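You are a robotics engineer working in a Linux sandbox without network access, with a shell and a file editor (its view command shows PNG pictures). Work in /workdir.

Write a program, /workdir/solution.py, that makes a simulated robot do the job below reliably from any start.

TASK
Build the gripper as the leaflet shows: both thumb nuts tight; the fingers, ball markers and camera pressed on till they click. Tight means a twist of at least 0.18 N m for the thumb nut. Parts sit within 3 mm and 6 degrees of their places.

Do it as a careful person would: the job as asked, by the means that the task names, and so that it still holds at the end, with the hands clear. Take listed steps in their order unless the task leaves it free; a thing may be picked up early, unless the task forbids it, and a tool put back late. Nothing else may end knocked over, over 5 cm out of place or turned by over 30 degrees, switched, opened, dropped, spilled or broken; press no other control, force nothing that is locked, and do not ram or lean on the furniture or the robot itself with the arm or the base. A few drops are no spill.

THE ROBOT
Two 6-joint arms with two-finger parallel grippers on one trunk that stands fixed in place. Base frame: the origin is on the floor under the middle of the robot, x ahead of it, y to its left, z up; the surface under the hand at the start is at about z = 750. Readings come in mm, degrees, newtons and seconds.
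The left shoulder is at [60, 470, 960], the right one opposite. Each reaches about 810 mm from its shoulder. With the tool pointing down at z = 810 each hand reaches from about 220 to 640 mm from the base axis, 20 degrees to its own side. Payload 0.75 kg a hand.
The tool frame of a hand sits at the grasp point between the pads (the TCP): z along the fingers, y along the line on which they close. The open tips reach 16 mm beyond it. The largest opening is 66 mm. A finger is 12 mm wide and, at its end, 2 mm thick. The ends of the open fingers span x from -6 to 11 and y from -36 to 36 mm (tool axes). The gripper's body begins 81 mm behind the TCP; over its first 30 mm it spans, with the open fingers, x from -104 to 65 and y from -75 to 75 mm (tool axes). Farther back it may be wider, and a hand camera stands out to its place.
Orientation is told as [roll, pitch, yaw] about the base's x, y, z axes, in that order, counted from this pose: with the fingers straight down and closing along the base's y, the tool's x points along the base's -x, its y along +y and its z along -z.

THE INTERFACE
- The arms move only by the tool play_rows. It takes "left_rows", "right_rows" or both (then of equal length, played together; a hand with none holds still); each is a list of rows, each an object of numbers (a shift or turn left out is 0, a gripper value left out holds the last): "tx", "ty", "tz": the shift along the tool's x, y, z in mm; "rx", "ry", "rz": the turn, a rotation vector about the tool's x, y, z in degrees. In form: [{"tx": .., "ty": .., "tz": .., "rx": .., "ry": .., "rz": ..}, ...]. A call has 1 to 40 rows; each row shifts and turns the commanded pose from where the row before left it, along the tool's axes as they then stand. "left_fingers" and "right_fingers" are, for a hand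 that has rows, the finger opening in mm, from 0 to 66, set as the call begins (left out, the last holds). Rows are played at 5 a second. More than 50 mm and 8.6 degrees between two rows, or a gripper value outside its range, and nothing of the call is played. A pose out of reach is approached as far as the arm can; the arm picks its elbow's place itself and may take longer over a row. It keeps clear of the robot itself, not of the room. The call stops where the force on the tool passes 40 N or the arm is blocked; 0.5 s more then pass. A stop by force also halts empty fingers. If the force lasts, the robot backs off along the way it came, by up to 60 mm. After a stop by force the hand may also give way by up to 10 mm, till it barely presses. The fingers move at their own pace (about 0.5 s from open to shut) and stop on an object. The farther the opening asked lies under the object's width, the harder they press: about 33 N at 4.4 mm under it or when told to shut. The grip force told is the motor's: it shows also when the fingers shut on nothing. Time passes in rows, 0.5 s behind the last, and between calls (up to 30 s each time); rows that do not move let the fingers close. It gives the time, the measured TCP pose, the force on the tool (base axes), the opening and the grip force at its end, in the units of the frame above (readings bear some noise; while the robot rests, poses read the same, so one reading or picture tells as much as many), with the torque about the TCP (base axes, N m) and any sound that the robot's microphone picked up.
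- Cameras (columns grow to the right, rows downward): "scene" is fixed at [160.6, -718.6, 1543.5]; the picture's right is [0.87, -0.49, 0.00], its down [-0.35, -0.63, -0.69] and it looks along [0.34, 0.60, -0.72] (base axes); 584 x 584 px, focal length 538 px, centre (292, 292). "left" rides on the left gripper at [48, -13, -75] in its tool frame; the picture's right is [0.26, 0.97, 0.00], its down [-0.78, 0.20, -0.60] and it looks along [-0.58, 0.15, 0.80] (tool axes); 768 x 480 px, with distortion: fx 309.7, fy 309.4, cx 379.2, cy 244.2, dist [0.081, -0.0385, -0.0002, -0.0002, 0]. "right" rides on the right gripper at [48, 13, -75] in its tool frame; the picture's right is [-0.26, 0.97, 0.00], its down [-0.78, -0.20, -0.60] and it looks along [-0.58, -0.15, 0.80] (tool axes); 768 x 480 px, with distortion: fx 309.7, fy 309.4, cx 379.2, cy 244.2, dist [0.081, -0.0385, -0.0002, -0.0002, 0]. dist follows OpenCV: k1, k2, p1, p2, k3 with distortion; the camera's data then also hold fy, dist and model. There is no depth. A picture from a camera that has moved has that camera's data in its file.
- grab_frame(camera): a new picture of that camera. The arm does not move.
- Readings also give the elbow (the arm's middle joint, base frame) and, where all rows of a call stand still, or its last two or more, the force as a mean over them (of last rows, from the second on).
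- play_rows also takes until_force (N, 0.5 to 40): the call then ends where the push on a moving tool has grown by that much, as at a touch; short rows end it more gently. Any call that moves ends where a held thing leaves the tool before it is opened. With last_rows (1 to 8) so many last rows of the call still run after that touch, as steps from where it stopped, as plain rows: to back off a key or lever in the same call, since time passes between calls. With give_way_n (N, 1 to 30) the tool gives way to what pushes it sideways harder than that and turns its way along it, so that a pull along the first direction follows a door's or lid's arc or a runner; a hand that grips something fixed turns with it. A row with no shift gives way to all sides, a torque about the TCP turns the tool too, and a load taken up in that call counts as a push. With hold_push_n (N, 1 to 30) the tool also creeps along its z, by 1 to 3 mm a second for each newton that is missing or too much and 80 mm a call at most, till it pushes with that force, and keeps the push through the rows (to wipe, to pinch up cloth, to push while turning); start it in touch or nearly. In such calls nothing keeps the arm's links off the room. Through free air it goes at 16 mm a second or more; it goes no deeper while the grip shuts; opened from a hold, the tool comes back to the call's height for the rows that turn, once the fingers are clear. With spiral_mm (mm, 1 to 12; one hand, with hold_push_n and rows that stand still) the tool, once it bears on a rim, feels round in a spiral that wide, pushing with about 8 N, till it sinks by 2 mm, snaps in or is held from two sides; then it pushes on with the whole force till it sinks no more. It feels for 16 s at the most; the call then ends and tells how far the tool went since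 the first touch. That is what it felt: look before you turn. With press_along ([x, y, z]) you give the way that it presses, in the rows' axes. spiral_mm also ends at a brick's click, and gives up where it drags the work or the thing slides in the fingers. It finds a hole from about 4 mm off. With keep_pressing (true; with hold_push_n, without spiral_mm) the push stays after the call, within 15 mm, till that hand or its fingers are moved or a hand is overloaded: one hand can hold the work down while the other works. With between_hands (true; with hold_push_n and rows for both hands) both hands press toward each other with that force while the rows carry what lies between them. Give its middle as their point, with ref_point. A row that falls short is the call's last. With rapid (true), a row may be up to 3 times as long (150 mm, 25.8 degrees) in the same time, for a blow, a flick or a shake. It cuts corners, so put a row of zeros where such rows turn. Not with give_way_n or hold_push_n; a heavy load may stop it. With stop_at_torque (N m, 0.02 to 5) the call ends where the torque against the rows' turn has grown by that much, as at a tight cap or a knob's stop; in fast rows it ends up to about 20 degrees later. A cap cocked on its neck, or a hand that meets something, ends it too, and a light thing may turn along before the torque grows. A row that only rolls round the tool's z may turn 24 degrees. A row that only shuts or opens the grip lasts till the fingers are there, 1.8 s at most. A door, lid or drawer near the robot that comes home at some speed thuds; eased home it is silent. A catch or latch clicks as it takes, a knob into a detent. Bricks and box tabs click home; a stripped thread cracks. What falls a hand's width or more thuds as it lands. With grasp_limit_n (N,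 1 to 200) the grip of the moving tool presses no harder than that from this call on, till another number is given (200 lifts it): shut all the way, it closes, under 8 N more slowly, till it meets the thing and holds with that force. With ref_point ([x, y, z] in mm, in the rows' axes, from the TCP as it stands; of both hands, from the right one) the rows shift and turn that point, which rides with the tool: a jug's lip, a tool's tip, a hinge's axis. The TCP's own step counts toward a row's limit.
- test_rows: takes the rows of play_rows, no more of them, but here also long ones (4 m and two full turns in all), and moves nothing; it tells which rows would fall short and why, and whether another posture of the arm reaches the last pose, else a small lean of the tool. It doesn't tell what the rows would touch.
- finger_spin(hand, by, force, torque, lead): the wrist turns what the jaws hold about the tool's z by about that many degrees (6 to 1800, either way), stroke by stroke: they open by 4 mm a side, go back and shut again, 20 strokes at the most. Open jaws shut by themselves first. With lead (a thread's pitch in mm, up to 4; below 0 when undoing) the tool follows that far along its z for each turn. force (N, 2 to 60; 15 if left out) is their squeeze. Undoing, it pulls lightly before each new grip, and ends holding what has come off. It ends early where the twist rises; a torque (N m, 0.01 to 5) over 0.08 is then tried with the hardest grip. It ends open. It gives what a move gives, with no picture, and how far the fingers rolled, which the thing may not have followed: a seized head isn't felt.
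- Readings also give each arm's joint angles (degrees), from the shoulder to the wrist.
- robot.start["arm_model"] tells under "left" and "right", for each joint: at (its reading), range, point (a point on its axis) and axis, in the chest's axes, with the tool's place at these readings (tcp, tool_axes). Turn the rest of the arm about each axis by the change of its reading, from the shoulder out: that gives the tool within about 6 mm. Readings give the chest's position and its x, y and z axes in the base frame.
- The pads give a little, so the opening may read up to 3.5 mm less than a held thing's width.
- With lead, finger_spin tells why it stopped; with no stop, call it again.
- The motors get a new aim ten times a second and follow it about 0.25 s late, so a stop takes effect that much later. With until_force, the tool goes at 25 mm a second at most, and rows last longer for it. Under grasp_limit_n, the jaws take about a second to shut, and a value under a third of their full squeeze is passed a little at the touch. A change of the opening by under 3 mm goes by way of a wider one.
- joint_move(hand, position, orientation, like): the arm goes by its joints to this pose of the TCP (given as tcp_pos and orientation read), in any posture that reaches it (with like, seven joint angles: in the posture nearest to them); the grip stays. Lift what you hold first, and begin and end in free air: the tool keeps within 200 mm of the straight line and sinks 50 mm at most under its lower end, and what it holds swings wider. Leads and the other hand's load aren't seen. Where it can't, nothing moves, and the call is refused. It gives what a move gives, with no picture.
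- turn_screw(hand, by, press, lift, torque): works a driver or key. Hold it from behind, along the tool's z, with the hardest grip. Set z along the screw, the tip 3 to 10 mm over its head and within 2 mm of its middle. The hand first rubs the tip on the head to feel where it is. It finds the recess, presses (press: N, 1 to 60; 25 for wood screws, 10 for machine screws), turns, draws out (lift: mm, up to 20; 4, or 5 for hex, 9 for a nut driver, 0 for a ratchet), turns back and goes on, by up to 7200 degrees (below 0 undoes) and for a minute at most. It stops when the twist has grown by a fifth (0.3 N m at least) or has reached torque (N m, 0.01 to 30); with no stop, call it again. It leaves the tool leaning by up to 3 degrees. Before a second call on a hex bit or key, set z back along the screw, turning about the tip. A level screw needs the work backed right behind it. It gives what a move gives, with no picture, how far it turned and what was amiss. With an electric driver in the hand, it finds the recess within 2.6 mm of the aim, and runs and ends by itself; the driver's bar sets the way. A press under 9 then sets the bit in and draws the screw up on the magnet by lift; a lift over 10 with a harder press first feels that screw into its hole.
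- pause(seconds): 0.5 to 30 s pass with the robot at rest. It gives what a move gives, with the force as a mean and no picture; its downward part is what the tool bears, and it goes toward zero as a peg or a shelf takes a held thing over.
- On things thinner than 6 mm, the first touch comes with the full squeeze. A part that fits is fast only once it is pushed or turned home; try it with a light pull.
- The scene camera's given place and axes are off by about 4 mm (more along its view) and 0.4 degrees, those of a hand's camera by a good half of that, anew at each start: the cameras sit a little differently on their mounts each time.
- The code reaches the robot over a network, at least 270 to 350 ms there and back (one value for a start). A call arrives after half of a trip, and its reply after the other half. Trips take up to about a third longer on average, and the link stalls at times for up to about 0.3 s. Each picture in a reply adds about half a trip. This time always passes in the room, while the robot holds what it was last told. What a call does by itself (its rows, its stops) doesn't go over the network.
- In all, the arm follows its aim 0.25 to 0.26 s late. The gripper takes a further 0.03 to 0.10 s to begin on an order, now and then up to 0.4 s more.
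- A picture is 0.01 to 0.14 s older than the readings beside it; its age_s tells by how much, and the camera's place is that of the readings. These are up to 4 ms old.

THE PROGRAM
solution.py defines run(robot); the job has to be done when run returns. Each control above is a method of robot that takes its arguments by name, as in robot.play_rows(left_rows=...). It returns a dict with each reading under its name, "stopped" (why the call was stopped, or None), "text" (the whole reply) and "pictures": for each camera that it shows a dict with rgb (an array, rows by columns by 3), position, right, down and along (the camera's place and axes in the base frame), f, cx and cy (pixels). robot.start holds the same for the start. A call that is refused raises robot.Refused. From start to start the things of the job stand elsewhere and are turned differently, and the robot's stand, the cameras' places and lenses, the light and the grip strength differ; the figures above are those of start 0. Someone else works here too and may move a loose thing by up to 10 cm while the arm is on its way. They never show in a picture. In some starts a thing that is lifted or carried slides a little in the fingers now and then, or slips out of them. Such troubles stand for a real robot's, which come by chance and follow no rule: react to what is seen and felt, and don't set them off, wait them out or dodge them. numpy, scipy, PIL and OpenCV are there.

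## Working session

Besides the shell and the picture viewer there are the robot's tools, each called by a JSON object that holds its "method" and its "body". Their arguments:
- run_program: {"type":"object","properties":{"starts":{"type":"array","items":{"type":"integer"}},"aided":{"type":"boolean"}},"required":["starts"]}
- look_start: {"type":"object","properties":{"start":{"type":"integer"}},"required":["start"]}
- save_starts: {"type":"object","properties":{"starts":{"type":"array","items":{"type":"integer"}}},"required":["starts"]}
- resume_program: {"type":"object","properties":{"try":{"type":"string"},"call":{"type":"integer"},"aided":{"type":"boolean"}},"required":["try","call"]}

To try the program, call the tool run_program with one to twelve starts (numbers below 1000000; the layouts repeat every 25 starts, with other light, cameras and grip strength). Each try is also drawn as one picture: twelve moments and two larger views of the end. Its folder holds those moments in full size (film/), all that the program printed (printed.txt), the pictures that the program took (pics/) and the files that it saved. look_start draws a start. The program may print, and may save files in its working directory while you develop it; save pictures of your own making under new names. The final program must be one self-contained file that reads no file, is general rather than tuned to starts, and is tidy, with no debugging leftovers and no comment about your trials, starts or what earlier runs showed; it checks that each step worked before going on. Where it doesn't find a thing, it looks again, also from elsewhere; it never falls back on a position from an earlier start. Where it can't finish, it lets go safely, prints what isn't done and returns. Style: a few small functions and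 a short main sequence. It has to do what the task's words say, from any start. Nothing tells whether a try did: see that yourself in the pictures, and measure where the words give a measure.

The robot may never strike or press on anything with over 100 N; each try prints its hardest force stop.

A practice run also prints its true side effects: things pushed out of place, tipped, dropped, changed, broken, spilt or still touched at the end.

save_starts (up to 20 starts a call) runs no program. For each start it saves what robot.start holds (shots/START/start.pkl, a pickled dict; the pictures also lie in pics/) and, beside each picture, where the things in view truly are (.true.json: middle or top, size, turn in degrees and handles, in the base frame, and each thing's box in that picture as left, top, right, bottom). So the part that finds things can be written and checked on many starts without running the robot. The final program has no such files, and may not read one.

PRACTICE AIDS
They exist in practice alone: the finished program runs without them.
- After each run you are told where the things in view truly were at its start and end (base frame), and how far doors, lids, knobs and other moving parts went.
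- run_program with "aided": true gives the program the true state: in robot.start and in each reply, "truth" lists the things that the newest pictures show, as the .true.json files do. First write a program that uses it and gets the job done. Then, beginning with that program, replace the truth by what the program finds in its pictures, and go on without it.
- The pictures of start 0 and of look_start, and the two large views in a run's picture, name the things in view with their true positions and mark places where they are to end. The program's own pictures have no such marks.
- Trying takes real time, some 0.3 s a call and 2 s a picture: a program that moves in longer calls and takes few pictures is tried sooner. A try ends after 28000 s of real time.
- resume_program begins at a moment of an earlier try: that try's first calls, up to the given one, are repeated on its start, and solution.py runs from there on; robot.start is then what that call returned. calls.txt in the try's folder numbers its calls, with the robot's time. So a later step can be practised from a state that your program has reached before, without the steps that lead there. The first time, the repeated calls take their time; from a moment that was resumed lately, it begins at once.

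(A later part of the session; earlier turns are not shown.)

```bash
cd /workdir; wc -l src/*.py; cat src/a_geom.py src/b_shape.py src/c_parts.py
```

```text
   86 src/a_geom.py
  136 src/b_shape.py
  187 src/c_parts.py
  148 src/d_see.py
  227 src/e_find.py
  183 src/f_arm.py
   91 src/g_hand.py
  180 src/h_plan.py
  221 src/i_bench.py
  261 src/j_moves.py
  268 src/k_build.py
   41 src/l_main.py
 2029 total
import contextlib
import functools
import itertools
import math
import re

import cv2
import numpy as np
from scipy.spatial.transform import Rotation

# ---------------------------------------------------------------- poses (4 x 4 matrices; mm and degrees)


def shift(x=0.0, y=0.0, z=0.0):
    pose = np.eye(4)
    pose[:3, 3] = x, y, z
    return pose


def turn(x=0.0, y=0.0, z=0.0):
    pose = np.eye(4)
    pose[:3, :3] = cv2.Rodrigues(np.radians([x, y, z], dtype=float))[0]
    return pose


def inv(pose):
    out = np.eye(4)
    out[:3, :3] = pose[:3, :3].T
    out[:3, 3] = -pose[:3, :3].T @ pose[:3, 3]
    return out


def apply(pose, points):
    return np.asarray(points, float) @ pose[:3, :3].T + pose[:3, 3]


def rotvec(pose):
    return Rotation.from_matrix(pose[:3, :3]).as_rotvec(degrees=True)


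def twist(pose):
    return np.r_[pose[:3, 3], rotvec(pose)]


def untwist(six):
    return shift(*six[:3]) @ turn(*six[3:])


def norm(vector):
    return float(np.linalg.norm(vector))


def heading(vector):
    return math.degrees(math.atan2(vector[1], vector[0]))


def acos(cosine):
    return math.degrees(math.acos(min(1.0, max(-1.0, cosine))))


def wrap(angle, period=360.0):
    return (angle + period / 2) % period - period / 2


def gap_between(a, b):
    """Distance and angle between two poses."""
    step = twist(inv(a) @ b)
    return norm(step[:3]), norm(step[3:])


def blend(a, b, part):
    return a @ untwist(twist(inv(a) @ b) * part)


def distant(points, spacing):
    """Some of the points, no two of them nearer than the spacing."""
    kept = []
    for point in points:
        if all(norm(point - other) > spacing for other in kept):
            kept.append(point)
    return kept


DOWN = turn(y=180)
TABLE = 750.0

# ---------------------------------------------------------------- shapes

CORNER, ROUND, RIM = range(3)
PAINTS = ("metal", "black", "white", "brass", "orange", "red", "blue", "green")


class Shape:
    """A rigid thing: convex solids that hide what is behind them, and the edges that a camera sees."""

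    def __init__(self, pitch=2.5):
        self.pitch, self.edges, self.spots, self.solids, self.blocks = pitch, [], [], [], []

    def edge(self, point, tangent, face_a, face_b, radius, paint, weight, kind=CORNER):
        if weight:
            self.edges.append((*point, *tangent, *face_a, *face_b, radius, PAINTS.index(paint), weight, kind))

    def line(self, start, end, face_a, face_b, radius, paint, weight, kind=CORNER):
        start, end = np.array(start, float), np.array(end, float)
        count = max(1, round(norm(end - start) / self.pitch))
        for part in (np.arange(count) + 0.5) / count:
            self.edge(start + part * (end - start), (end - start) / norm(end - start),
                      face_a, face_b, radius, paint, weight, kind)

    def circle(self, x, y, z, radius, up, out, paint, weight, kind=CORNER):
        for angle in np.linspace(0, 2 * np.pi, max(10, round(2 * np.pi * radius / self.pitch)), endpoint=False):
            c, s = np.cos(angle), np.sin(angle)
            self.edge((x + radius * c, y + radius * s, z), (-s, c, 0), (0, 0, up), (out * c, out * s, 0),
                      0, paint, weight, kind)

    def solid(self, low, high, round_sides=False, radius=0.0):
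        low, high = np.array(low, float), np.array(high, float)
        middle, half = (low + high) / 2, (high - low) / 2
        ways = np.r_[np.eye(3), np.array([[1, 1, 0], [1, -1, 0]]) / np.sqrt(2)]
        reach = np.r_[half, [half[0] if round_sides else (half[0] + half[1]) / np.sqrt(2)] * 2]
        core = reach * np.where(round_sides, (0.92, 0.92, 1, 0.92, 0.92), 1) - 0.35 - 0.6 * radius
        self.solids.append(np.c_[ways, ways @ middle, np.maximum(core, 0.1)])
        self.blocks.append((*middle, *half, round_sides))

    def box(self, xs, ys, zs, paint, radius=0.0, weight=1.0, foot=1.0, spots=True):
        low, high = np.array([xs, ys, zs], float).T
        self.solid(low, high, radius=radius)
        for a, b, c in ((0, 1, 2), (1, 2, 0), (2, 0, 1)):
            for side_b, side_c in itertools.product((-1, 1), repeat=2):
                face_b, face_c = side_b * np.eye(3)[b], side_c * np.eye(3)[c]
                middle = (low + high) / 2 + (face_b + face_c) * ((high - low) / 2 - radius)
                along = np.eye(3)[a] * ((high - low)[a] / 2 - radius)
                share = foot if (face_b + face_c)[2] < 0 else 1
                self.line(middle - along, middle + along, face_b, face_c, radius, paint, weight * share)
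            if spots:
                steps = [np.linspace(-1, 1, 2 * max(2, int((high - low)[k] / 12)) + 1)[1::2] for k in (b, c)]
                for side, u, v in itertools.product((-1, 1), *steps):
                    unit = side * np.eye(3)[a] + u * np.eye(3)[b] + v * np.eye(3)[c]
                    self.spot((low + high) / 2 + unit * (high - low) / 2, side * np.eye(3)[a], paint)

    def spot(self, point, face, paint):
        self.spots.append((*point, *face, PAINTS.index(paint)))

    def rod(self, x, y, zs, radius, paint, weight=1.0, top=1.0, foot=1.0):
        self.solid((x - radius, y - radius, zs[0]), (x + radius, y + radius, zs[1]), True)
        self.circle(x, y, zs[1], radius, 1, 1, paint, weight * top)
        self.circle(x, y, zs[0], radius, -1, 1, paint, weight * foot)
        for ends in (zs, zs[::-1]):
            self.line((x, y, ends[0]), (x, y, ends[1]), (0, 0, 0), (0, 0, 0), radius, paint, weight, ROUND)
        for angle in np.arange(8) * np.pi / 4:
            out = np.array([np.cos(angle), np.sin(angle), 0])
            self.spot((x, y, zs[1]) + 0.75 * radius * out, (0, 0, 1), paint)
            self.spot((x, y, zs[0]) + 0.75 * radius * out, (0, 0, -1), paint)
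            self.spot((x, y, np.mean(zs)) + radius * out, out, paint)

    def peg(self, x, y, zs, radius, tip, paint, weight=1.0):
        """A rod whose last 3 mm taper to the radius `tip`."""
        self.rod(x, y, (zs[0], zs[1] - 3), radius, paint, weight, top=0)
        self.solid((x - tip, y - tip, zs[1] - 3), (x + tip, y + tip, zs[1]), True)
        self.circle(x, y, zs[1], tip, 1, 1, paint, weight)

    def square_peg(self, x, y, zs, half, tip, paint):
        self.box((x - half, x + half), (y - half, y + half), (zs[0], zs[1] - 3), paint, 0.5)
        self.box((x - tip, x + tip), (y - tip, y + tip), (zs[1] - 0.6, zs[1]), paint, foot=0, spots=False)

    def ball(self, z, radius, paint, weight=1.0):
        self.solid(np.array([0, 0, z]) - 0.72 * radius, np.array([0, 0, z]) + 0.72 * radius, True)
        for way in ball_directions(40):
            self.edge((0, 0, z), way, (0, 0, 0), (0, 0, 0), radius, paint, 0.6 * weight, ROUND)
        for way in ball_directions(16):
            self.spot((0, 0, z) + radius * way, way, paint)

    def hole(self, x, y, z, radius, paint, weight=1.0, up=1):
        self.circle(x, y, z, radius, up, -1, paint, weight, RIM)

    def window(self, xs, ys, z, paint, weight=1.0, up=1):
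        for k, inward in ((0, 1), (1, -1)):
            self.line((xs[k], ys[0], z), (xs[k], ys[1], z), (0, 0, up), (inward, 0, 0), 0, paint, weight, RIM)
            self.line((xs[0], ys[k], z), (xs[1], ys[k], z), (0, 0, up), (0, inward, 0), 0, paint, weight, RIM)

    def finish(self):
        """Pack the lists into arrays and drop edges that lie flat against another solid."""
        self.edges, self.spots, self.solids, self.blocks = map(np.array, (self.edges, self.spots, self.solids, self.blocks))
        point, face_a, face_b, radius = self.edges[:, :3], self.edges[:, 6:9], self.edges[:, 9:12], self.edges[:, 12:13]
        corner = point + radius * (face_a + face_b)
        a, b = self.inside(corner + 0.2 * (face_a - face_b)), self.inside(corner + 0.2 * (face_b - face_a))
        both = self.inside(corner + 0.2 * (face_a + face_b))
        seam = (self.edges[:, 15] == CORNER) & (((a | b) & ~both) | (a & b))
        self.edges = self.edges[~seam]
        self.low = (self.blocks[:, :3] - self.blocks[:, 3:6]).min(0)
        self.high = (self.blocks[:, :3] + self.blocks[:, 3:6]).max(0)
        self.middle, self.size = (self.low + self.high) / 2, norm(self.high - self.low)
        return self

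    def inside(self, points):
        return self.distances(points) < 0

    def distances(self, points):
        """How far each point (own axes) lies outside the shape."""
        off, is_round = np.abs(points[:, None] - self.blocks[:, :3]), self.blocks[:, 6] > 0
        off[:, is_round, 0] = np.hypot(off[:, is_round, 0], off[:, is_round, 1])
        out = off - self.blocks[:, 3:6]
        out[:, is_round, 1] = -100
        return (np.linalg.norm(out.clip(0), axis=2) + out.max(2).clip(None, 0)).min(1)

    def hides(self, points, eye):
        """Which points (own axes) lie behind a solid, as seen from `eye`."""
        ways = self.solids[..., :3].reshape(-1, 3)
        start = ways @ eye - self.solids[..., 3].ravel()
        reach = self.solids[..., 4].ravel()
        rate = 1 / ((points - eye) @ ways.T + 1e-9)
        middle, half = (-start * rate).reshape(len(points), -1, 5), np.abs(reach * rate).reshape(len(points), -1, 5)
        enter, leave = (middle - half).max(2), (middle + half).min(2)
        return ((enter < leave) & (enter < 0.997) & (leave > 0)).any(1)


def ball_directions(count):
    height = 1 - (2 * np.arange(count) + 1) / count
    angle = 2.39996 * np.arange(count)
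    return np.c_[np.sqrt(1 - height ** 2) * np.cos(angle), np.sqrt(1 - height ** 2) * np.sin(angle), height]



# ---------------------------------------------------------------- the parts (z = 0 is each one's underside)


def base_shape():
    shape = Shape(4)
    shape.box((-105, 105), (-60, 60), (0, 10), "metal", 2.3, weight=0.6, foot=0.6)
    for k in (-1, 1):
        shape.box((75 * k - 9.65, 75 * k + 9.65), (-27.7, 27.7), (10, 43.5), "black", 1)
        shape.peg(75 * k, 0, (43.5, 75), 2.85, 2, "metal")
        shape.rod(50 * k, 47, (10, 13.2), 8.95, "black")
        shape.peg(50 * k, 47, (13.2, 24.5), 3.5, 2.65, "metal")
        for y, out_x, out_y, in_x, in_y in ((0, 17.7, 17.7, 14.8, 14.8), (23.45, 28.4, 5.05, 25.5, 2.15)):
            shape.box((-out_x, out_x), sorted((y + k * in_y, y + k * out_y)), (10, 20.5), "black")
            shape.box(sorted((k * in_x, k * out_x)), (y - in_y, y + in_y), (10, 20.5), "black")
    shape.box((-9, 9), (-55, -37), (10, 27.9), "black", 1)
    shape.square_peg(0, -46, (27.9, 42), 5.15, 3.55, "metal")
    return shape.finish()


def motor_shape():
    shape = Shape(2)
    shape.box((-14.1, 14.1), (-14.1, 14.1), (0, 31.6), "metal", 1.5, spots=False)
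    shape.rod(0, 0, (31.6, 32.6), 8, "metal", 0.6)
    shape.peg(0, 0, (32.6, 52.6), 4.16, 3, "metal")
    for side in (turn(z=angle) for angle in (0, 90, 180, 270)):
        for z, up in ((7.6, -1), (25, 1)):
            shape.line(*apply(side, [(14.1, -12, z), (14.1, 12, z)]), side[:3, 0], (0, 0, up), 0, "black", 1, RIM)
        for y, z in itertools.product((-8, 0, 8), (12, 20)):
            shape.spot(apply(side, (14.1, y, z)), side[:3, 0], "black")
    return shape.finish()


def board_shape():
    shape = Shape()
    shape.box((-25, 25), (-1.5, 1.5), (0, 30), "green")
    return shape.finish()


def deck_shape():
    shape = Shape(4)
    shape.box((-85, 85), (-28, 28), (0, 6.2), "blue")
    for k in (-1, 1):
        shape.box(sorted((50.1 * k, 85 * k)), (-28, 28), (6.2, 17), "blue")
        shape.box((-50.1, 50.1), sorted((24.35 * k, 28 * k)), (6.2, 17), "blue")
        shape.box(sorted((17.3 * k, 50.1 * k)), (-9.05, 9.05), (6.2, 17), "blue")
        shape.hole(75 * k, 0, 17, 3.7, "metal")
    shape.hole(0, 0, 6.2, 5.2, "metal")
    shape.finish()
    shape.edges[(np.abs(shape.edges[:, :2]) < (60, 26)).all(1), 13] = PAINTS.index("metal")
    return shape


def pinion_shape():
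    shape = Shape(1.5)
    shape.rod(0, 0, (0, 10.5), 11.9, "brass", 0.2)
    shape.rod(0, 0, (10.5, 23.8), 6.9, "brass", foot=0.3)
    shape.hole(0, 0, 23.8, 4.2, "metal")
    shape.finish()
    shape.edges[shape.edges[:, 2] > 10.6, 13] = PAINTS.index("metal")
    return shape


def rack_shape():
    shape = Shape()
    shape.box((-30, 30), (-5.5, 5.6), (0, 10), "white")
    shape.edges = [edge for edge in shape.edges if edge[1] > -5 or abs(edge[3]) < 0.5]
    shape.box((-25.6, -14.4), (-5.6, 5.6), (10, 25.8), "white", 0.5)
    shape.square_peg(-20, 0, (25.8, 41.3), 4, 3, "white")
    for x in np.arange(-27.2, 28, 3.9):
        shape.line((x - 1, -8.1, 10), (x + 1, -8.1, 10), (0, 0, 1), (0, -1, 0), 0, "white", 0.7)
        shape.line((x + 1, -5.5, 10), (x + 2.9, -5.5, 10), (0, 0, 1), (0, -1, 0), 0, "white", 0.7, RIM)
        for k in (-1, 1):
            shape.line((x + k, -8.1, 10), (x + k, -5.5, 10), (0, 0, 1), (k, 0, 0), 0, "white", 0.7, RIM)
    return shape.finish()


def cover_shape():
    shape = Shape(4)
    shape.box((-85, 85), (-28, 28), (0, 7), "metal")
    shape.hole(0, 0, 7, 7.7, "metal")
    for k in (-1, 1):
        shape.hole(75 * k, 0, 7, 3.65, "metal")
        shape.window(sorted((9 * k, 47 * k)), sorted((-10.15 * k, -24.55 * k)), 7, "metal")
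    return shape.finish()


def nut_shape():
    shape = Shape(2)
    shape.rod(0, 0, (0, 4), 7, "brass", 0)
    shape.rod(0, 0, (4, 14), 12.5, "brass")
    shape.hole(0, 0, 14, 3.25, "metal")
    shape.hole(0, 0, 0, 3.25, "metal", up=-1)
    return shape.finish()


def finger_shape():
    shape = Shape()
    shape.box((-8, 8), (-27, 8), (0, 22), "orange", 0.5)
    shape.box((-6, 6), (-27, -7.6), (22, 62), "orange", 1)
    shape.box((6, 8.3), (-26.3, -8.3), (37, 61.3), "black", 0.5)
    return shape.finish()


def marker_shape():
    shape = Shape()
    shape.rod(0, 0, (0, 30), 7.85, "black")
    shape.rod(0, 0, (30, 37), 2.5, "black", 0.5, top=0)
    shape.ball(43, 7.9, "white")
    return shape.finish()


def camera_shape():
    shape = Shape()
    shape.box((-16.9, 16.9), (-11.95, 11.95), (0, 29.8), "red", 1)
    shape.rod(0, 0, (29.8, 36), 7.8, "black")
    shape.hole(0, 0, 36, 5.45, "metal")
    return shape.finish()


def leaflet_shape():
    """The leaflet's sheet and the prop behind it; z is toward the reader."""
    shape = Shape(100)
    for depth, low, high in ((20, 0, 297), (80, -20, 170), (160, -60, 80)):
        shape.box((-210, 210), (max(low, 0), high), (-depth, 0), "white", spots=False)
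    return shape.finish()


class Kind:
    """A sort of part.

    turns: how often it looks the same in a full turn (0: it is round). grips: (point, closing way, width).
    falls: turns that bring it to its other ways of lying. wobble: how far (mm, degrees) it may lie off the bare table.
    """

    def __init__(self, name, shape, paint, turns, grips, falls=(), wobble=(2.5, 0.7)):
        self.name, self.shape, self.paint, self.turns = name, shape, paint, turns
        self.grips, self.falls, self.wobble = grips, falls, wobble
        self.long = shape.size > 100
        self.spacing, self.detail = (80, 85) if self.long else (45, 55)
        self.yields = ((0,), (0, -5, 5, -10, 10)) if self.long else ((0, -12, 12, -24, 24), (0, -8, 8))


SIDEWAYS, ENDWAYS, ASLANT = [(90, 0, 0), (-90, 0, 0)], [(0, 90, 0), (0, -90, 0)], [(17, 0, 0)]
BASE = Kind("base", base_shape(), "black", 1, [((0, 0, 19.5), 0, 35.4), ((0, 5.4, 19.5), 90, 46.2)], wobble=(1, 0.5))
MOTOR = Kind("motor", motor_shape(), "black", 4, [((0, 0, 22), 0, 28)], SIDEWAYS[:1])
BOARD = Kind("driver board", board_shape(), "green", 2, [((0, 0, 22), 0, 50)], SIDEWAYS[:1], (4, 3))
DECK = Kind("deck", deck_shape(), "blue", 2, [((0, 0, 11), 90, 56)], ASLANT + SIDEWAYS[:1], (11, 8))
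PINION = Kind("pinion", pinion_shape(), "brass", 0, [((0, 0, 21.5), 0, 14)], [(90, 0, 0), (110, 0, 0), (180, 0, 0)])
RACK = Kind("rack", rack_shape(), "white", 1, [((-20, 0, 21), 90, 11.5), ((-20, 0, 21), 0, 11)], SIDEWAYS)
COVER = Kind("cover", cover_shape(), "metal", 2, [((0, 0, 9), 90, 56)], ASLANT, (13, 5))
NUT = Kind("thumb nut", nut_shape(), "brass", 0, [((0, 1.5, 11), 0, 25)], SIDEWAYS[:1])
FINGER = Kind("finger", finger_shape(), "orange", 1,
              [((0, -1, 18), 0, 16), ((1.15, -17.3, 48), 0, 14.3), ((0, -17.3, 42), 90, 19.4)], SIDEWAYS[:1] + ENDWAYS)
MARKER = Kind("ball marker", marker_shape(), "black", 0, [((0, 0, 23), 0, 16)], SIDEWAYS[:1])
CAMERA = Kind("camera", camera_shape(), "red", 2, [((0, 0, 22), 0, 34), ((0, 0, 22), 90, 24)], SIDEWAYS[:1] + ENDWAYS[:1])
PARTS = (MOTOR, BOARD, DECK, PINION, RACK, COVER, NUT, FINGER, MARKER, CAMERA)
LEAFLET = Kind("leaflet", leaflet_shape(), "white", 1, [])
LEAFLET_PRINT = [(-200, 73, 270, 290), (60, 182, 8, 72), (-85, 0, 18, 70), (-190, -135, 12, 60),
                 *[(u - 30, u + 30, v - 22, v + 22) for u in range(-160, 161, 80) for v in (128, 218)]]


class Step:
    """One part of the leaflet: its place on the base, how deep it slides on, and from how high it must come.

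    lean: the turn that dips one corner into a pocket that has no chamfer. finish: "click" or "screw".
    host: the step of a sliding part that carries this one; the place is then counted from that part.
    """

    def __init__(self, kind, place, depth, rise=0.0, lean=None, finish=None, host=None):
        self.kind, self.place, self.depth, self.rise = kind, place, depth, max(depth, rise)
        self.lean, self.finish, self.host = lean, finish, host


HALVES = (turn(z=0), turn(z=180))
RACK_STEPS = [Step(RACK, half @ shift(-8, 17.5, 50), 11) for half in HALVES]
STEPS = [Step(MOTOR, shift(z=10), 10.5, lean=(5.5, -5.5)),
         Step(BOARD, shift(0, 23.45, 10), 10.5, lean=(6, -3.5)),
         Step(DECK, shift(z=44), 31),
         Step(PINION, shift(z=50), 12.6),
         *RACK_STEPS,
         Step(COVER, shift(z=61), 14, 30),
         *[Step(NUT, half @ shift(75, 0, 68), 7, finish="screw") for half in HALVES],
         *[Step(FINGER, shift(-20, 0, 26), 15, finish="click", host=rack) for rack in RACK_STEPS],
         *[Step(MARKER, shift(x, 47, 13.2), 11.5, finish="click") for x in (-50, 50)],
         Step(CAMERA, shift(0, -46, 28), 14, finish="click")]
```

```bash
cd /workdir; cat src/d_see.py src/e_find.py
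```

```text
# ---------------------------------------------------------------- seeing

# For each paint: the mix of the (logarithmic) colour channels that is higher on it than around it.
PAINT_MIX = np.array([[0, 0, 0], [-0.6, -0.6, -0.6], [0, 0, 0], [0.6, 0.6, -1.2], [1.3, -0.3, -1], [1.6, -0.8, -0.8],
                      [-1.3, 0, 1.3], [-1.4, 2.4, -1]], np.float32)


class Shot:
    """A hand camera's picture without its distortion, and the camera's pose."""

    def __init__(self, picture, pose, white=None):
        self.pose, self.cues = pose, {}
        self.focal = np.array([picture["f"], picture.get("fy", picture["f"])])
        self.centre = np.array([picture["cx"], picture["cy"]], float)
        matrix = np.array([[self.focal[0], 0, self.centre[0]], [0, self.focal[1], self.centre[1]], [0, 0, 1]])
        size = picture["rgb"].shape[1::-1]
        maps = cv2.initUndistortRectifyMap(matrix, np.array(picture.get("dist", [0] * 5), float), None, matrix, size, cv2.CV_32FC1)
        self.rgb = cv2.remap(picture["rgb"].astype(np.float32), *maps, cv2.INTER_CUBIC, borderMode=cv2.BORDER_REPLICATE).clip(0, 255)
        self.smooth = cv2.GaussianBlur(self.rgb, (0, 0), 0.6)
        self.free = (maps[0] > 3) & (maps[0] < size[0] - 4) & (maps[1] > 3) & (maps[1] < size[1] - 4)
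        self.free[:3] = self.free[-3:] = self.free[:, :3] = self.free[:, -3:] = False
        grey = self.smooth.mean(2)
        self.grain = max(0.5, 1.5 * float(np.median(np.abs(np.diff(grey[::4], axis=1)))))
        self.white = np.median(self.smooth[grey >= np.percentile(grey, 65)], axis=0) if white is None else white

    def pixels(self, points):
        """Pixels of points given in the camera's axes."""
        return points[..., :2] / np.maximum(points[..., 2:], 1.0) * self.focal + self.centre

    def sees(self, pixels):
        column = pixels[..., 0].round().clip(0, self.free.shape[1] - 1).astype(int)
        row = pixels[..., 1].round().clip(0, self.free.shape[0] - 1).astype(int)
        return self.free[row, column]

    def cover(self, points, margin):
        """Mark the outline of these points (camera's axes) as hidden."""
        mask = np.zeros(self.free.shape, np.uint8)
        hull = cv2.convexHull(self.pixels(points[points[:, 2] > 4]).round().astype(np.int32))
        cv2.fillConvexPoly(mask, hull, 1)
        cv2.polylines(mask, [hull], True, 1, 2 * margin)
        self.free &= mask == 0


def outline(shot, shape, pose, others=(), every=1, whole=False):
    """The edge points of a shape that the shot should show: points, pixels, outward normals, paints, weights."""
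    local = inv(shot.pose) @ pose
    eye = inv(local)[:3, 3]
    edges = shape.edges[::every]
    point, tangent, face_a, face_b = edges[:, :3], edges[:, 3:6], edges[:, 6:9], edges[:, 9:12]
    radius, paint, weight, kind = edges[:, 12:].T
    ray = point - eye
    ray /= np.linalg.norm(ray, axis=1, keepdims=True)
    across = np.cross(tangent, ray)
    length = np.linalg.norm(across, axis=1)
    across /= length[:, None] + 1e-9
    facing_a, facing_b = -(face_a * ray).sum(1), -(face_b * ray).sum(1)
    outward = np.where((kind == RIM)[:, None], face_b, face_a + face_b)
    across[(across * outward).sum(1) < 0] *= -1
    crease = (np.minimum(facing_a, facing_b) > 0.06) & (kind == CORNER)
    point = point + radius[:, None] * np.where(crease[:, None], outward / np.sqrt(2), across)
    shown = np.where(kind == RIM, facing_a > 0.1, (np.maximum(facing_a, facing_b) > 0) | (kind == ROUND)) & (length > 0.15)
    seen = apply(local, point)
    pixels = shot.pixels(seen)
    keep = np.flatnonzero(shown & (seen[:, 2] > 15) & (whole | shot.sees(pixels)))
    if len(keep):
        keep = keep[~shape.hides(point[keep], eye)]
    for other, other_pose in others:
        if len(keep):
            to_other = inv(other_pose) @ pose
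            keep = keep[~other.hides(apply(to_other, point[keep]), apply(to_other, eye))]
    normal = (across[keep] @ local[:3, :3].T)[:, :2]
    normal /= np.linalg.norm(normal, axis=1, keepdims=True) + 1e-9
    weight = weight * length * np.where(crease, 0.35, 1.0)
    paint = np.where(crease | (kind == RIM) & (facing_b > 0), 0, paint).astype(int)
    return point[keep], pixels[keep], normal, paint[keep], weight[keep]


def edge_peaks(shot, pixels, normal, paint, span):
    """Along each normal: the offsets of the picture's edges, and how well each suits the paint (0 to 1)."""
    steps = np.arange(-span - 3, span + 4, dtype=np.float32)
    profile = 0
    for aside in (-1.0, 0.0, 1.0):
        grid = (pixels + aside * normal[:, ::-1] * (1, -1))[:, None] + steps[:, None] * normal[:, None]
        profile = profile + cv2.remap(shot.smooth, grid.astype(np.float32), None, cv2.INTER_CUBIC, borderMode=cv2.BORDER_REPLICATE) / 3
    slope = np.sqrt(((profile[:, 2:] - profile[:, :-2]) ** 2).mean(2)) / 2
    before, here, after = slope[:, 1:-3], slope[:, 2:-2], slope[:, 3:-1]
    offset = steps[3:-3] + 0.5 * (after - before) / np.maximum(2 * here - before - after, 1e-6)
    rise = np.maximum(here - 0.8 * np.minimum(slope[:, :-4], slope[:, 4:]), 0)
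    fit = ((here >= before) & (here > after)) * rise ** 2 / (rise ** 2 + (1.2 * shot.grain + 0.012 * profile[:, 3:-3].mean(2)) ** 2)
    mix = PAINT_MIX[paint]
    tone = np.einsum("nsk,nk->ns", np.log(profile.clip(0) + 12), mix)
    suits = ((tone[:, 1:-5] - tone[:, 5:-1]) / 0.3).clip(0.03, 1)
    return offset.clip(-span - 1, span + 1), fit * np.where(mix.any(1)[:, None], suits, 1) * (1 + here / 60) / 1.3


def pixel_rates(shot, pose, points, normal):
    """How far edge points move along their normals for each mm and degree that the pose moves (own axes)."""
    local = inv(shot.pose) @ pose
    seen = apply(local, points)
    pull = normal * shot.focal / seen[:, 2:]
    pull = np.c_[pull, -(pull * seen[:, :2]).sum(1) / seen[:, 2]] @ local[:3, :3]
    return np.c_[pull, np.radians(np.cross(points, pull))]


def belief(pose, *spreads, axes=None):
    """A prior: the pose, and its stiffness from six spreads (mm, degrees) along its own or the given axes."""
    rotation = np.eye(3) if axes is None else pose[:3, :3].T @ axes[:3, :3]
    both = np.kron(np.eye(2), rotation)
    return pose, both @ np.diag(1 / np.square(spreads)) @ both.T


def refine(shot, members, pose, prior, others=(), spans=(7, 4, 2)):
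    """Fit a rigid group of (shape, pose in the group) to the shot's edges. Gives pose, match (0 to 1) and stiffness."""
    match, stiffness = 0.0, prior[1]
    for span in spans:
        parts = []
        for shape, place in members:
            hiding = [(s, pose @ p) for s, p in members if p is not place] + list(others)
            points, *rest = outline(shot, shape, pose @ place, hiding)
            parts.append((apply(place, points), *rest))
        points, pixels, normal, paint, weight = map(np.concatenate, zip(*parts))
        if len(points) < 8:
            return pose, 0.0, prior[1]
        offset, fit = edge_peaks(shot, pixels, normal, paint, span)
        rates = pixel_rates(shot, pose, points, normal)
        off_prior, step = twist(inv(prior[0]) @ pose), np.zeros(6)
        for width in np.geomspace(0.6 * span, max(0.8, 0.25 * span), 5):
            near = fit * np.exp(-0.5 * ((offset - (rates @ step)[:, None]) / width) ** 2)
            total = near.sum(1)
            trust = weight * total / (total + 0.15) / (1.5 + 0.5 * width ** 2)
            stiffness = rates.T @ (rates * trust[:, None]) + prior[1]
            step = np.linalg.solve(stiffness, rates.T @ (trust * (near * offset).sum(1) / (total + 1e-9)) - prior[1] @ off_prior)
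        pose = pose @ untwist(step)
        hit = (fit * np.exp(-0.5 * (offset - (rates @ step)[:, None]) ** 2)).max(1).clip(0, 1)
        match = float(hit @ weight / (weight.sum() + 3))
    return pose, match, stiffness


def best_fit(shot, members, prior, others=(), tries=1, spans=(7, 4, 2), starts=()):
    """The best of several fits that begin at the prior's pose, at the given ones and at random ones around it."""
    steps = np.random.default_rng(0).multivariate_normal(np.zeros(6), np.linalg.inv(prior[1]), tries - 1)
    fits = [refine(shot, members, pose, prior, others, spans) for pose in [prior[0], *starts, *(prior[0] @ untwist(step) for step in steps)]]
    return max(fits, key=lambda fit: fit[1] - 0.002 * surprise(fit[0], prior))


def surprise(pose, prior):
    off = twist(inv(prior[0]) @ pose)
    return off @ prior[1] @ off

# ---------------------------------------------------------------- finding


class Cues:
    """A shot, made smaller: how much each pixel looks like each paint, and like an edge of each of eight directions."""

    MARGIN = 120

    def __init__(self, shot, scale):
        image = cv2.resize(shot.smooth, None, fx=scale, fy=scale, interpolation=cv2.INTER_AREA)
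        free = cv2.resize(shot.free.astype(np.float32), None, fx=scale, fy=scale, interpolation=cv2.INTER_AREA) > 0.9
        self.scale = scale
        self.paints = self.padded(paint_maps(image / shot.white) * free)
        ways = edge_maps(image, shot.grain * scale) * free
        self.edges = self.padded(ways - 0.5 * np.roll(ways, 4, axis=0))
        self.busy = self.padded(np.minimum(*(np.array([cv2.blur(way, (11, 11)) for way in half]) for half in (ways[:4], ways[4:]))).max(0)[None])[0]

    def padded(self, maps):
        return np.pad(maps.astype(np.float32), ((0, 0), (self.MARGIN,) * 2, (self.MARGIN,) * 2))

    def cells(self, pixels, reach=0):
        """Rows and columns of the maps for pixels of the shot."""
        cells = ((pixels[..., ::-1] + 0.5) * self.scale - 0.5).round().astype(int) + self.MARGIN
        return cells.clip(reach, np.array(self.busy.shape) - reach - 1)


def cues_of(shot, scale):
    if scale not in shot.cues:
        shot.cues[scale] = Cues(shot, scale)
    return shot.cues[scale]


def paint_maps(image):
    hue, purity, light = np.moveaxis(cv2.cvtColor(image.astype(np.float32), cv2.COLOR_RGB2HSV), 2, 0)
    grey = np.interp(purity * np.minimum(light / 0.3, 1), (0.22, 0.38), (1, 0))

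    def tint(middle, width, least):
        return np.interp(np.abs(wrap(hue - middle)), (width, width + 7), (1, 0)) * np.interp(purity, (least - 0.12, least), (0, 1))

    return np.array([grey, grey * np.interp(light, (0.3, 0.45), (1, 0)), grey * np.interp(light, (0.4, 0.6), (0, 1)),
                     tint(48, 11, 0.35), tint(23, 8, 0.45), tint(358, 11, 0.42), tint(220, 14, 0.5), tint(135, 35, 0.28)])


def edge_maps(image, grain):
    along, down = (cv2.Sobel(image, cv2.CV_32F, *order) / 8 for order in ((1, 0), (0, 1)))
    xx, yy, xy = (along * along).mean(2), (down * down).mean(2), (along * down).mean(2)
    energy, angle = np.hypot(xx - yy, 2 * xy), 0.5 * np.arctan2(2 * xy, xx - yy)
    strength = energy / (energy + (1.2 * grain + 0.018 * image.mean(2)) ** 2)
    return np.array([cv2.dilate(strength * np.cos(angle - k * math.pi / 8) ** 8, np.ones((3, 3))) for k in range(8)])


def seen_spots(shot, shape, pose, others=()):
    """The pixels and paints of the spots of a shape that face the camera."""
    local = inv(shot.pose) @ pose
    eye = inv(local)[:3, 3]
    rays = eye - shape.spots[:, :3]
    spots = shape.spots[(rays * shape.spots[:, 3:6]).sum(1) > 0.2 * np.linalg.norm(rays, axis=1)]
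    for other, other_pose in [(shape, pose), *others]:
        if len(spots):
            to_other = inv(other_pose) @ pose
            spots = spots[~other.hides(apply(to_other, spots[:, :3]), apply(to_other, eye))]
    return shot.pixels(apply(local, spots[:, :3])), spots[:, 6].astype(int)


def colour_match(shot, shape, pose, others=()):
    pixels, paint = seen_spots(shot, shape, pose, others)
    shown = shot.sees(pixels)
    if shown.sum() < 3:
        return 0.5
    cues = cues_of(shot, 1.0)
    rows, columns = cues.cells(pixels[shown]).T
    return float(cues.paints[paint[shown], rows, columns].mean())


def slide_template(shot, cues, shape, pose, reach):
    """Move the shape's look across the picture, up to `reach` cells each way. Gives the best score and its shift in pixels."""
    _, pixels, normal, _, weight = outline(shot, shape, pose, every=len(shape.edges) // 130 + 1, whole=True)
    spots, paint = seen_spots(shot, shape, pose)
    every = len(spots) // 14 + 1
    way = (np.arctan2(normal[:, 1], normal[:, 0]) * 8 / np.pi).round().astype(int) % 8
    score = 0
    for maps, layer, where, share in ((cues.edges, way, pixels, 0.6 * weight / (weight.sum() + 1e-9)),
                                      (cues.paints, paint[::every], spots[::every], np.full(len(paint[::every]), 0.4 / max(1, len(paint[::every]))))):
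        rows, columns = (cues.cells(where, reach) - reach).T
        windows = np.lib.stride_tricks.sliding_window_view(maps, (2 * reach + 1,) * 2, axis=(1, 2))
        score = score + np.tensordot(share.astype(np.float32), windows[layer, rows, columns], 1)
    row, column = np.unravel_index(score.argmax(), score.shape)
    return float(score[row, column]), np.array([column - reach, row - reach]) / cues.scale


def scan(shot, kind, spots, rests):
    """Rough poses for a kind of part near these spots of the table: (score, pose), best first."""
    shape, size, spacing, found = kind.shape, kind.shape.size, kind.spacing, []
    for spot in spots:
        seen = apply(inv(shot.pose), spot + (0, 0, min(shape.middle[2], 25)))
        pixel, zoom = shot.pixels(seen), shot.focal[0] / max(seen[2], 40)
        if seen[2] < 40 or not shot.sees(pixel + zoom * spacing / 2 * np.array([[0, 0], [1, 0], [-1, 0], [0, 1], [0, -1]])).any():
            continue
        cues = cues_of(shot, min(1.0, 2.0 ** round(math.log2(kind.detail / (size * zoom)))))
        reach = min(int(0.62 * spacing * zoom * cues.scale) + 2, 50)
        wide = reach + int(0.3 * size * zoom * cues.scale)
        row, column = cues.cells(pixel, wide)
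        around = np.s_[row - wide:row + wide + 1, column - wide:column + wide + 1]
        if cues.busy[around].max() < 0.15 or cv2.blur(cues.paints[PAINTS.index(kind.paint)][around], (3, 3)).max() < 0.5:
            continue
        for rest in rests:
            upright = abs(rest[2, 2]) > 0.99
            span = 360 if not upright else 360 / kind.turns if kind.turns else 1
            for yaw in np.arange(0, span, 6 if kind.long else 10):
                pose = shift(*spot) @ turn(z=yaw) @ rest
                score, offset = slide_template(shot, cues, shape, pose, reach)
                found.append((score, moved_in_picture(shot, pose, apply(pose, shape.middle), offset)))
    return sorted(found, key=lambda item: -item[0])


def moved_in_picture(shot, pose, point, offset):
    """The pose, shifted level so that its point moves by this offset in the picture."""
    pixel = shot.pixels(apply(inv(shot.pose), point)) + offset
    ray = shot.pose[:3, :3] @ np.r_[(pixel - shot.centre) / shot.focal, 1]
    return shift(*(shot.pose[:3, 3] + ray * (point[2] - shot.pose[2, 3]) / min(ray[2], -0.05) - point)) @ pose


def rest_poses(kind, fallen):
    """The ways that a part can lie, with its middle over the origin."""
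    shape, rests = kind.shape, []
    for way in [np.eye(4)] + [turn(*angles) for angles in kind.falls] * fallen:
        corners = apply(way, corners_of(shape))
        rests.append(shift(*-apply(way, shape.middle)[:2], -corners[:, 2].min()) @ way)
    return rests


def corners_of(shape):
    """Points on the outside of a shape's blocks: their corners, or eight round each end."""
    points = []
    for *block, is_round in shape.blocks:
        ring = [(np.cos(a), np.sin(a)) for a in np.arange(8) * np.pi / 4] if is_round else itertools.product((-1, 1), repeat=2)
        points += [np.array(block[:3]) + np.array(block[3:]) * (x, y, z) for x, y in ring for z in (-1, 1)]
    return np.array(points)


class Thing:
    """A part as it was seen."""

    def __init__(self, kind, pose, score=0.0):
        self.kind, self.shape, self.pose, self.score = kind, kind.shape, pose, score
        self.sure = score > (0.66 if self.upright else 0.72)
        self.looks = 0    # close looks that have agreed on its pose
        self.missed = []  # tool poses at which a grasp has failed

    @property
    def upright(self):
        return self.pose[2, 2] > 0.9

    @property
    def middle(self):
        return apply(self.pose, self.shape.middle)

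    def off(self, pose):
        """How far (mm, degrees) it lies from a pose, not counting turns after which it looks the same."""
        angles = [gap_between(self.pose @ same, pose)[1] for same in alike(self.kind)]
        return (norm(self.middle - apply(pose, self.shape.middle)),
                min(angles) if self.kind.turns else acos(self.pose[:3, 2] @ pose[:3, 2]))


def alike(kind):
    """The turns after which a part looks the same."""
    count = kind.turns or 24
    return [turn(z=360 * k / count) for k in range(count)]


def fit_thing(shot, kind, pose, others=()):
    """Fit a rough pose of a part that lies about."""
    stands = pose[2, 2] > 0.99 and pose[2, 3] < TABLE + kind.wobble[0] + 7
    loose = kind.wobble if stands else np.maximum(kind.wobble, (4, 8))
    prior = belief(pose, 12, 12, loose[0], loose[1], loose[1], 10, axes=np.eye(4))
    pose, match, _ = refine(shot, [(kind.shape, np.eye(4))], pose, prior, others, spans=(9, 5, 3, 2))
    shown = len(outline(shot, kind.shape, pose, others)[0]) / (len(outline(shot, kind.shape, pose, whole=True)[0]) + 1e-9)
    colour = colour_match(shot, kind.shape, pose, others)
    return Thing(kind, pose, match * min(1, 0.35 + 0.8 * colour) * min(1, 0.4 + 0.8 * shown) - 0.003 * surprise(pose, prior))


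def spots_near(middle, radius, spacing, level=TABLE):
    steps = spacing * np.arange(-(radius // spacing) - 1, radius // spacing + 2)
    return [np.array([middle[0] + x, middle[1] + y, level]) for x in steps for y in steps if math.hypot(x, y) < radius + spacing / 2]


def detect(shot, kind, spots, fallen=False, count=4, others=()):
    """Things of this kind near these spots of the table, best first."""
    rough = []
    for score, pose in scan(shot, kind, [spot + (0, 0, kind.wobble[0]) for spot in spots], rest_poses(kind, fallen)):
        if score < 0.4 or len(rough) == 3 * count:
            break
        near = [other for other in rough if norm(apply(other, kind.shape.middle) - apply(pose, kind.shape.middle)) < 25]
        if len(near) < (3 if count > 2 else 6) and all(max(np.divide(gap_between(other, pose), (5, 15))) > 1 for other in near):
            rough.append(pose)
    return distinct([fit_thing(shot, kind, pose, others) for pose in rough])


def distinct(things):
    """The things, best first, without those that stand where a better one does."""
    kept = []
    for thing in sorted(things, key=lambda thing: -thing.score - 0.04 * thing.upright):
        if not any(overlap(thing, other) for other in kept):
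            kept.append(thing)
    return kept


def overlap(a, b):
    def inside(one, other):
        return (np.abs(apply(inv(other.pose), one.middle) - other.shape.middle) < other.shape.high - other.shape.middle + 4).all()
    return inside(a, b) or inside(b, a)


def find_leaflet(picture):
    """The leaflet, which leans back facing the robot, by the layout of its print."""
    shot, layout, found = Shot(picture, camera_pose(picture)), np.ones((60, 84), np.float32), []
    for left, right, low, high in LEAFLET_PRINT:
        layout[low // 5:high // 5, left // 5 + 42:right // 5 + 42] = 0
    layout, grey = cv2.GaussianBlur(layout, (0, 0), 1), cv2.GaussianBlur((shot.rgb / shot.white).min(2).clip(0.45, 1), (0, 0), 1.2)
    across, up = np.meshgrid(np.arange(-548, 550, 5), np.arange(2, 300, 5))
    for x, yaw in itertools.product(range(540, 840, 8), range(-105, -74, 2)):
        plane = shift(x, 0, TABLE) @ turn(z=yaw) @ turn(x=63)
        pixels = shot.pixels(apply(inv(shot.pose) @ plane, np.dstack([across, up, 0 * up])))
        scores = cv2.matchTemplate(cv2.remap(grey, pixels.astype(np.float32), None, cv2.INTER_LINEAR), layout, cv2.TM_CCOEFF_NORMED)
        found.append(Thing(LEAFLET, plane @ shift(5 * scores.argmax() - 340), float(scores.max())))
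    return max(found, key=lambda thing: thing.score)
```

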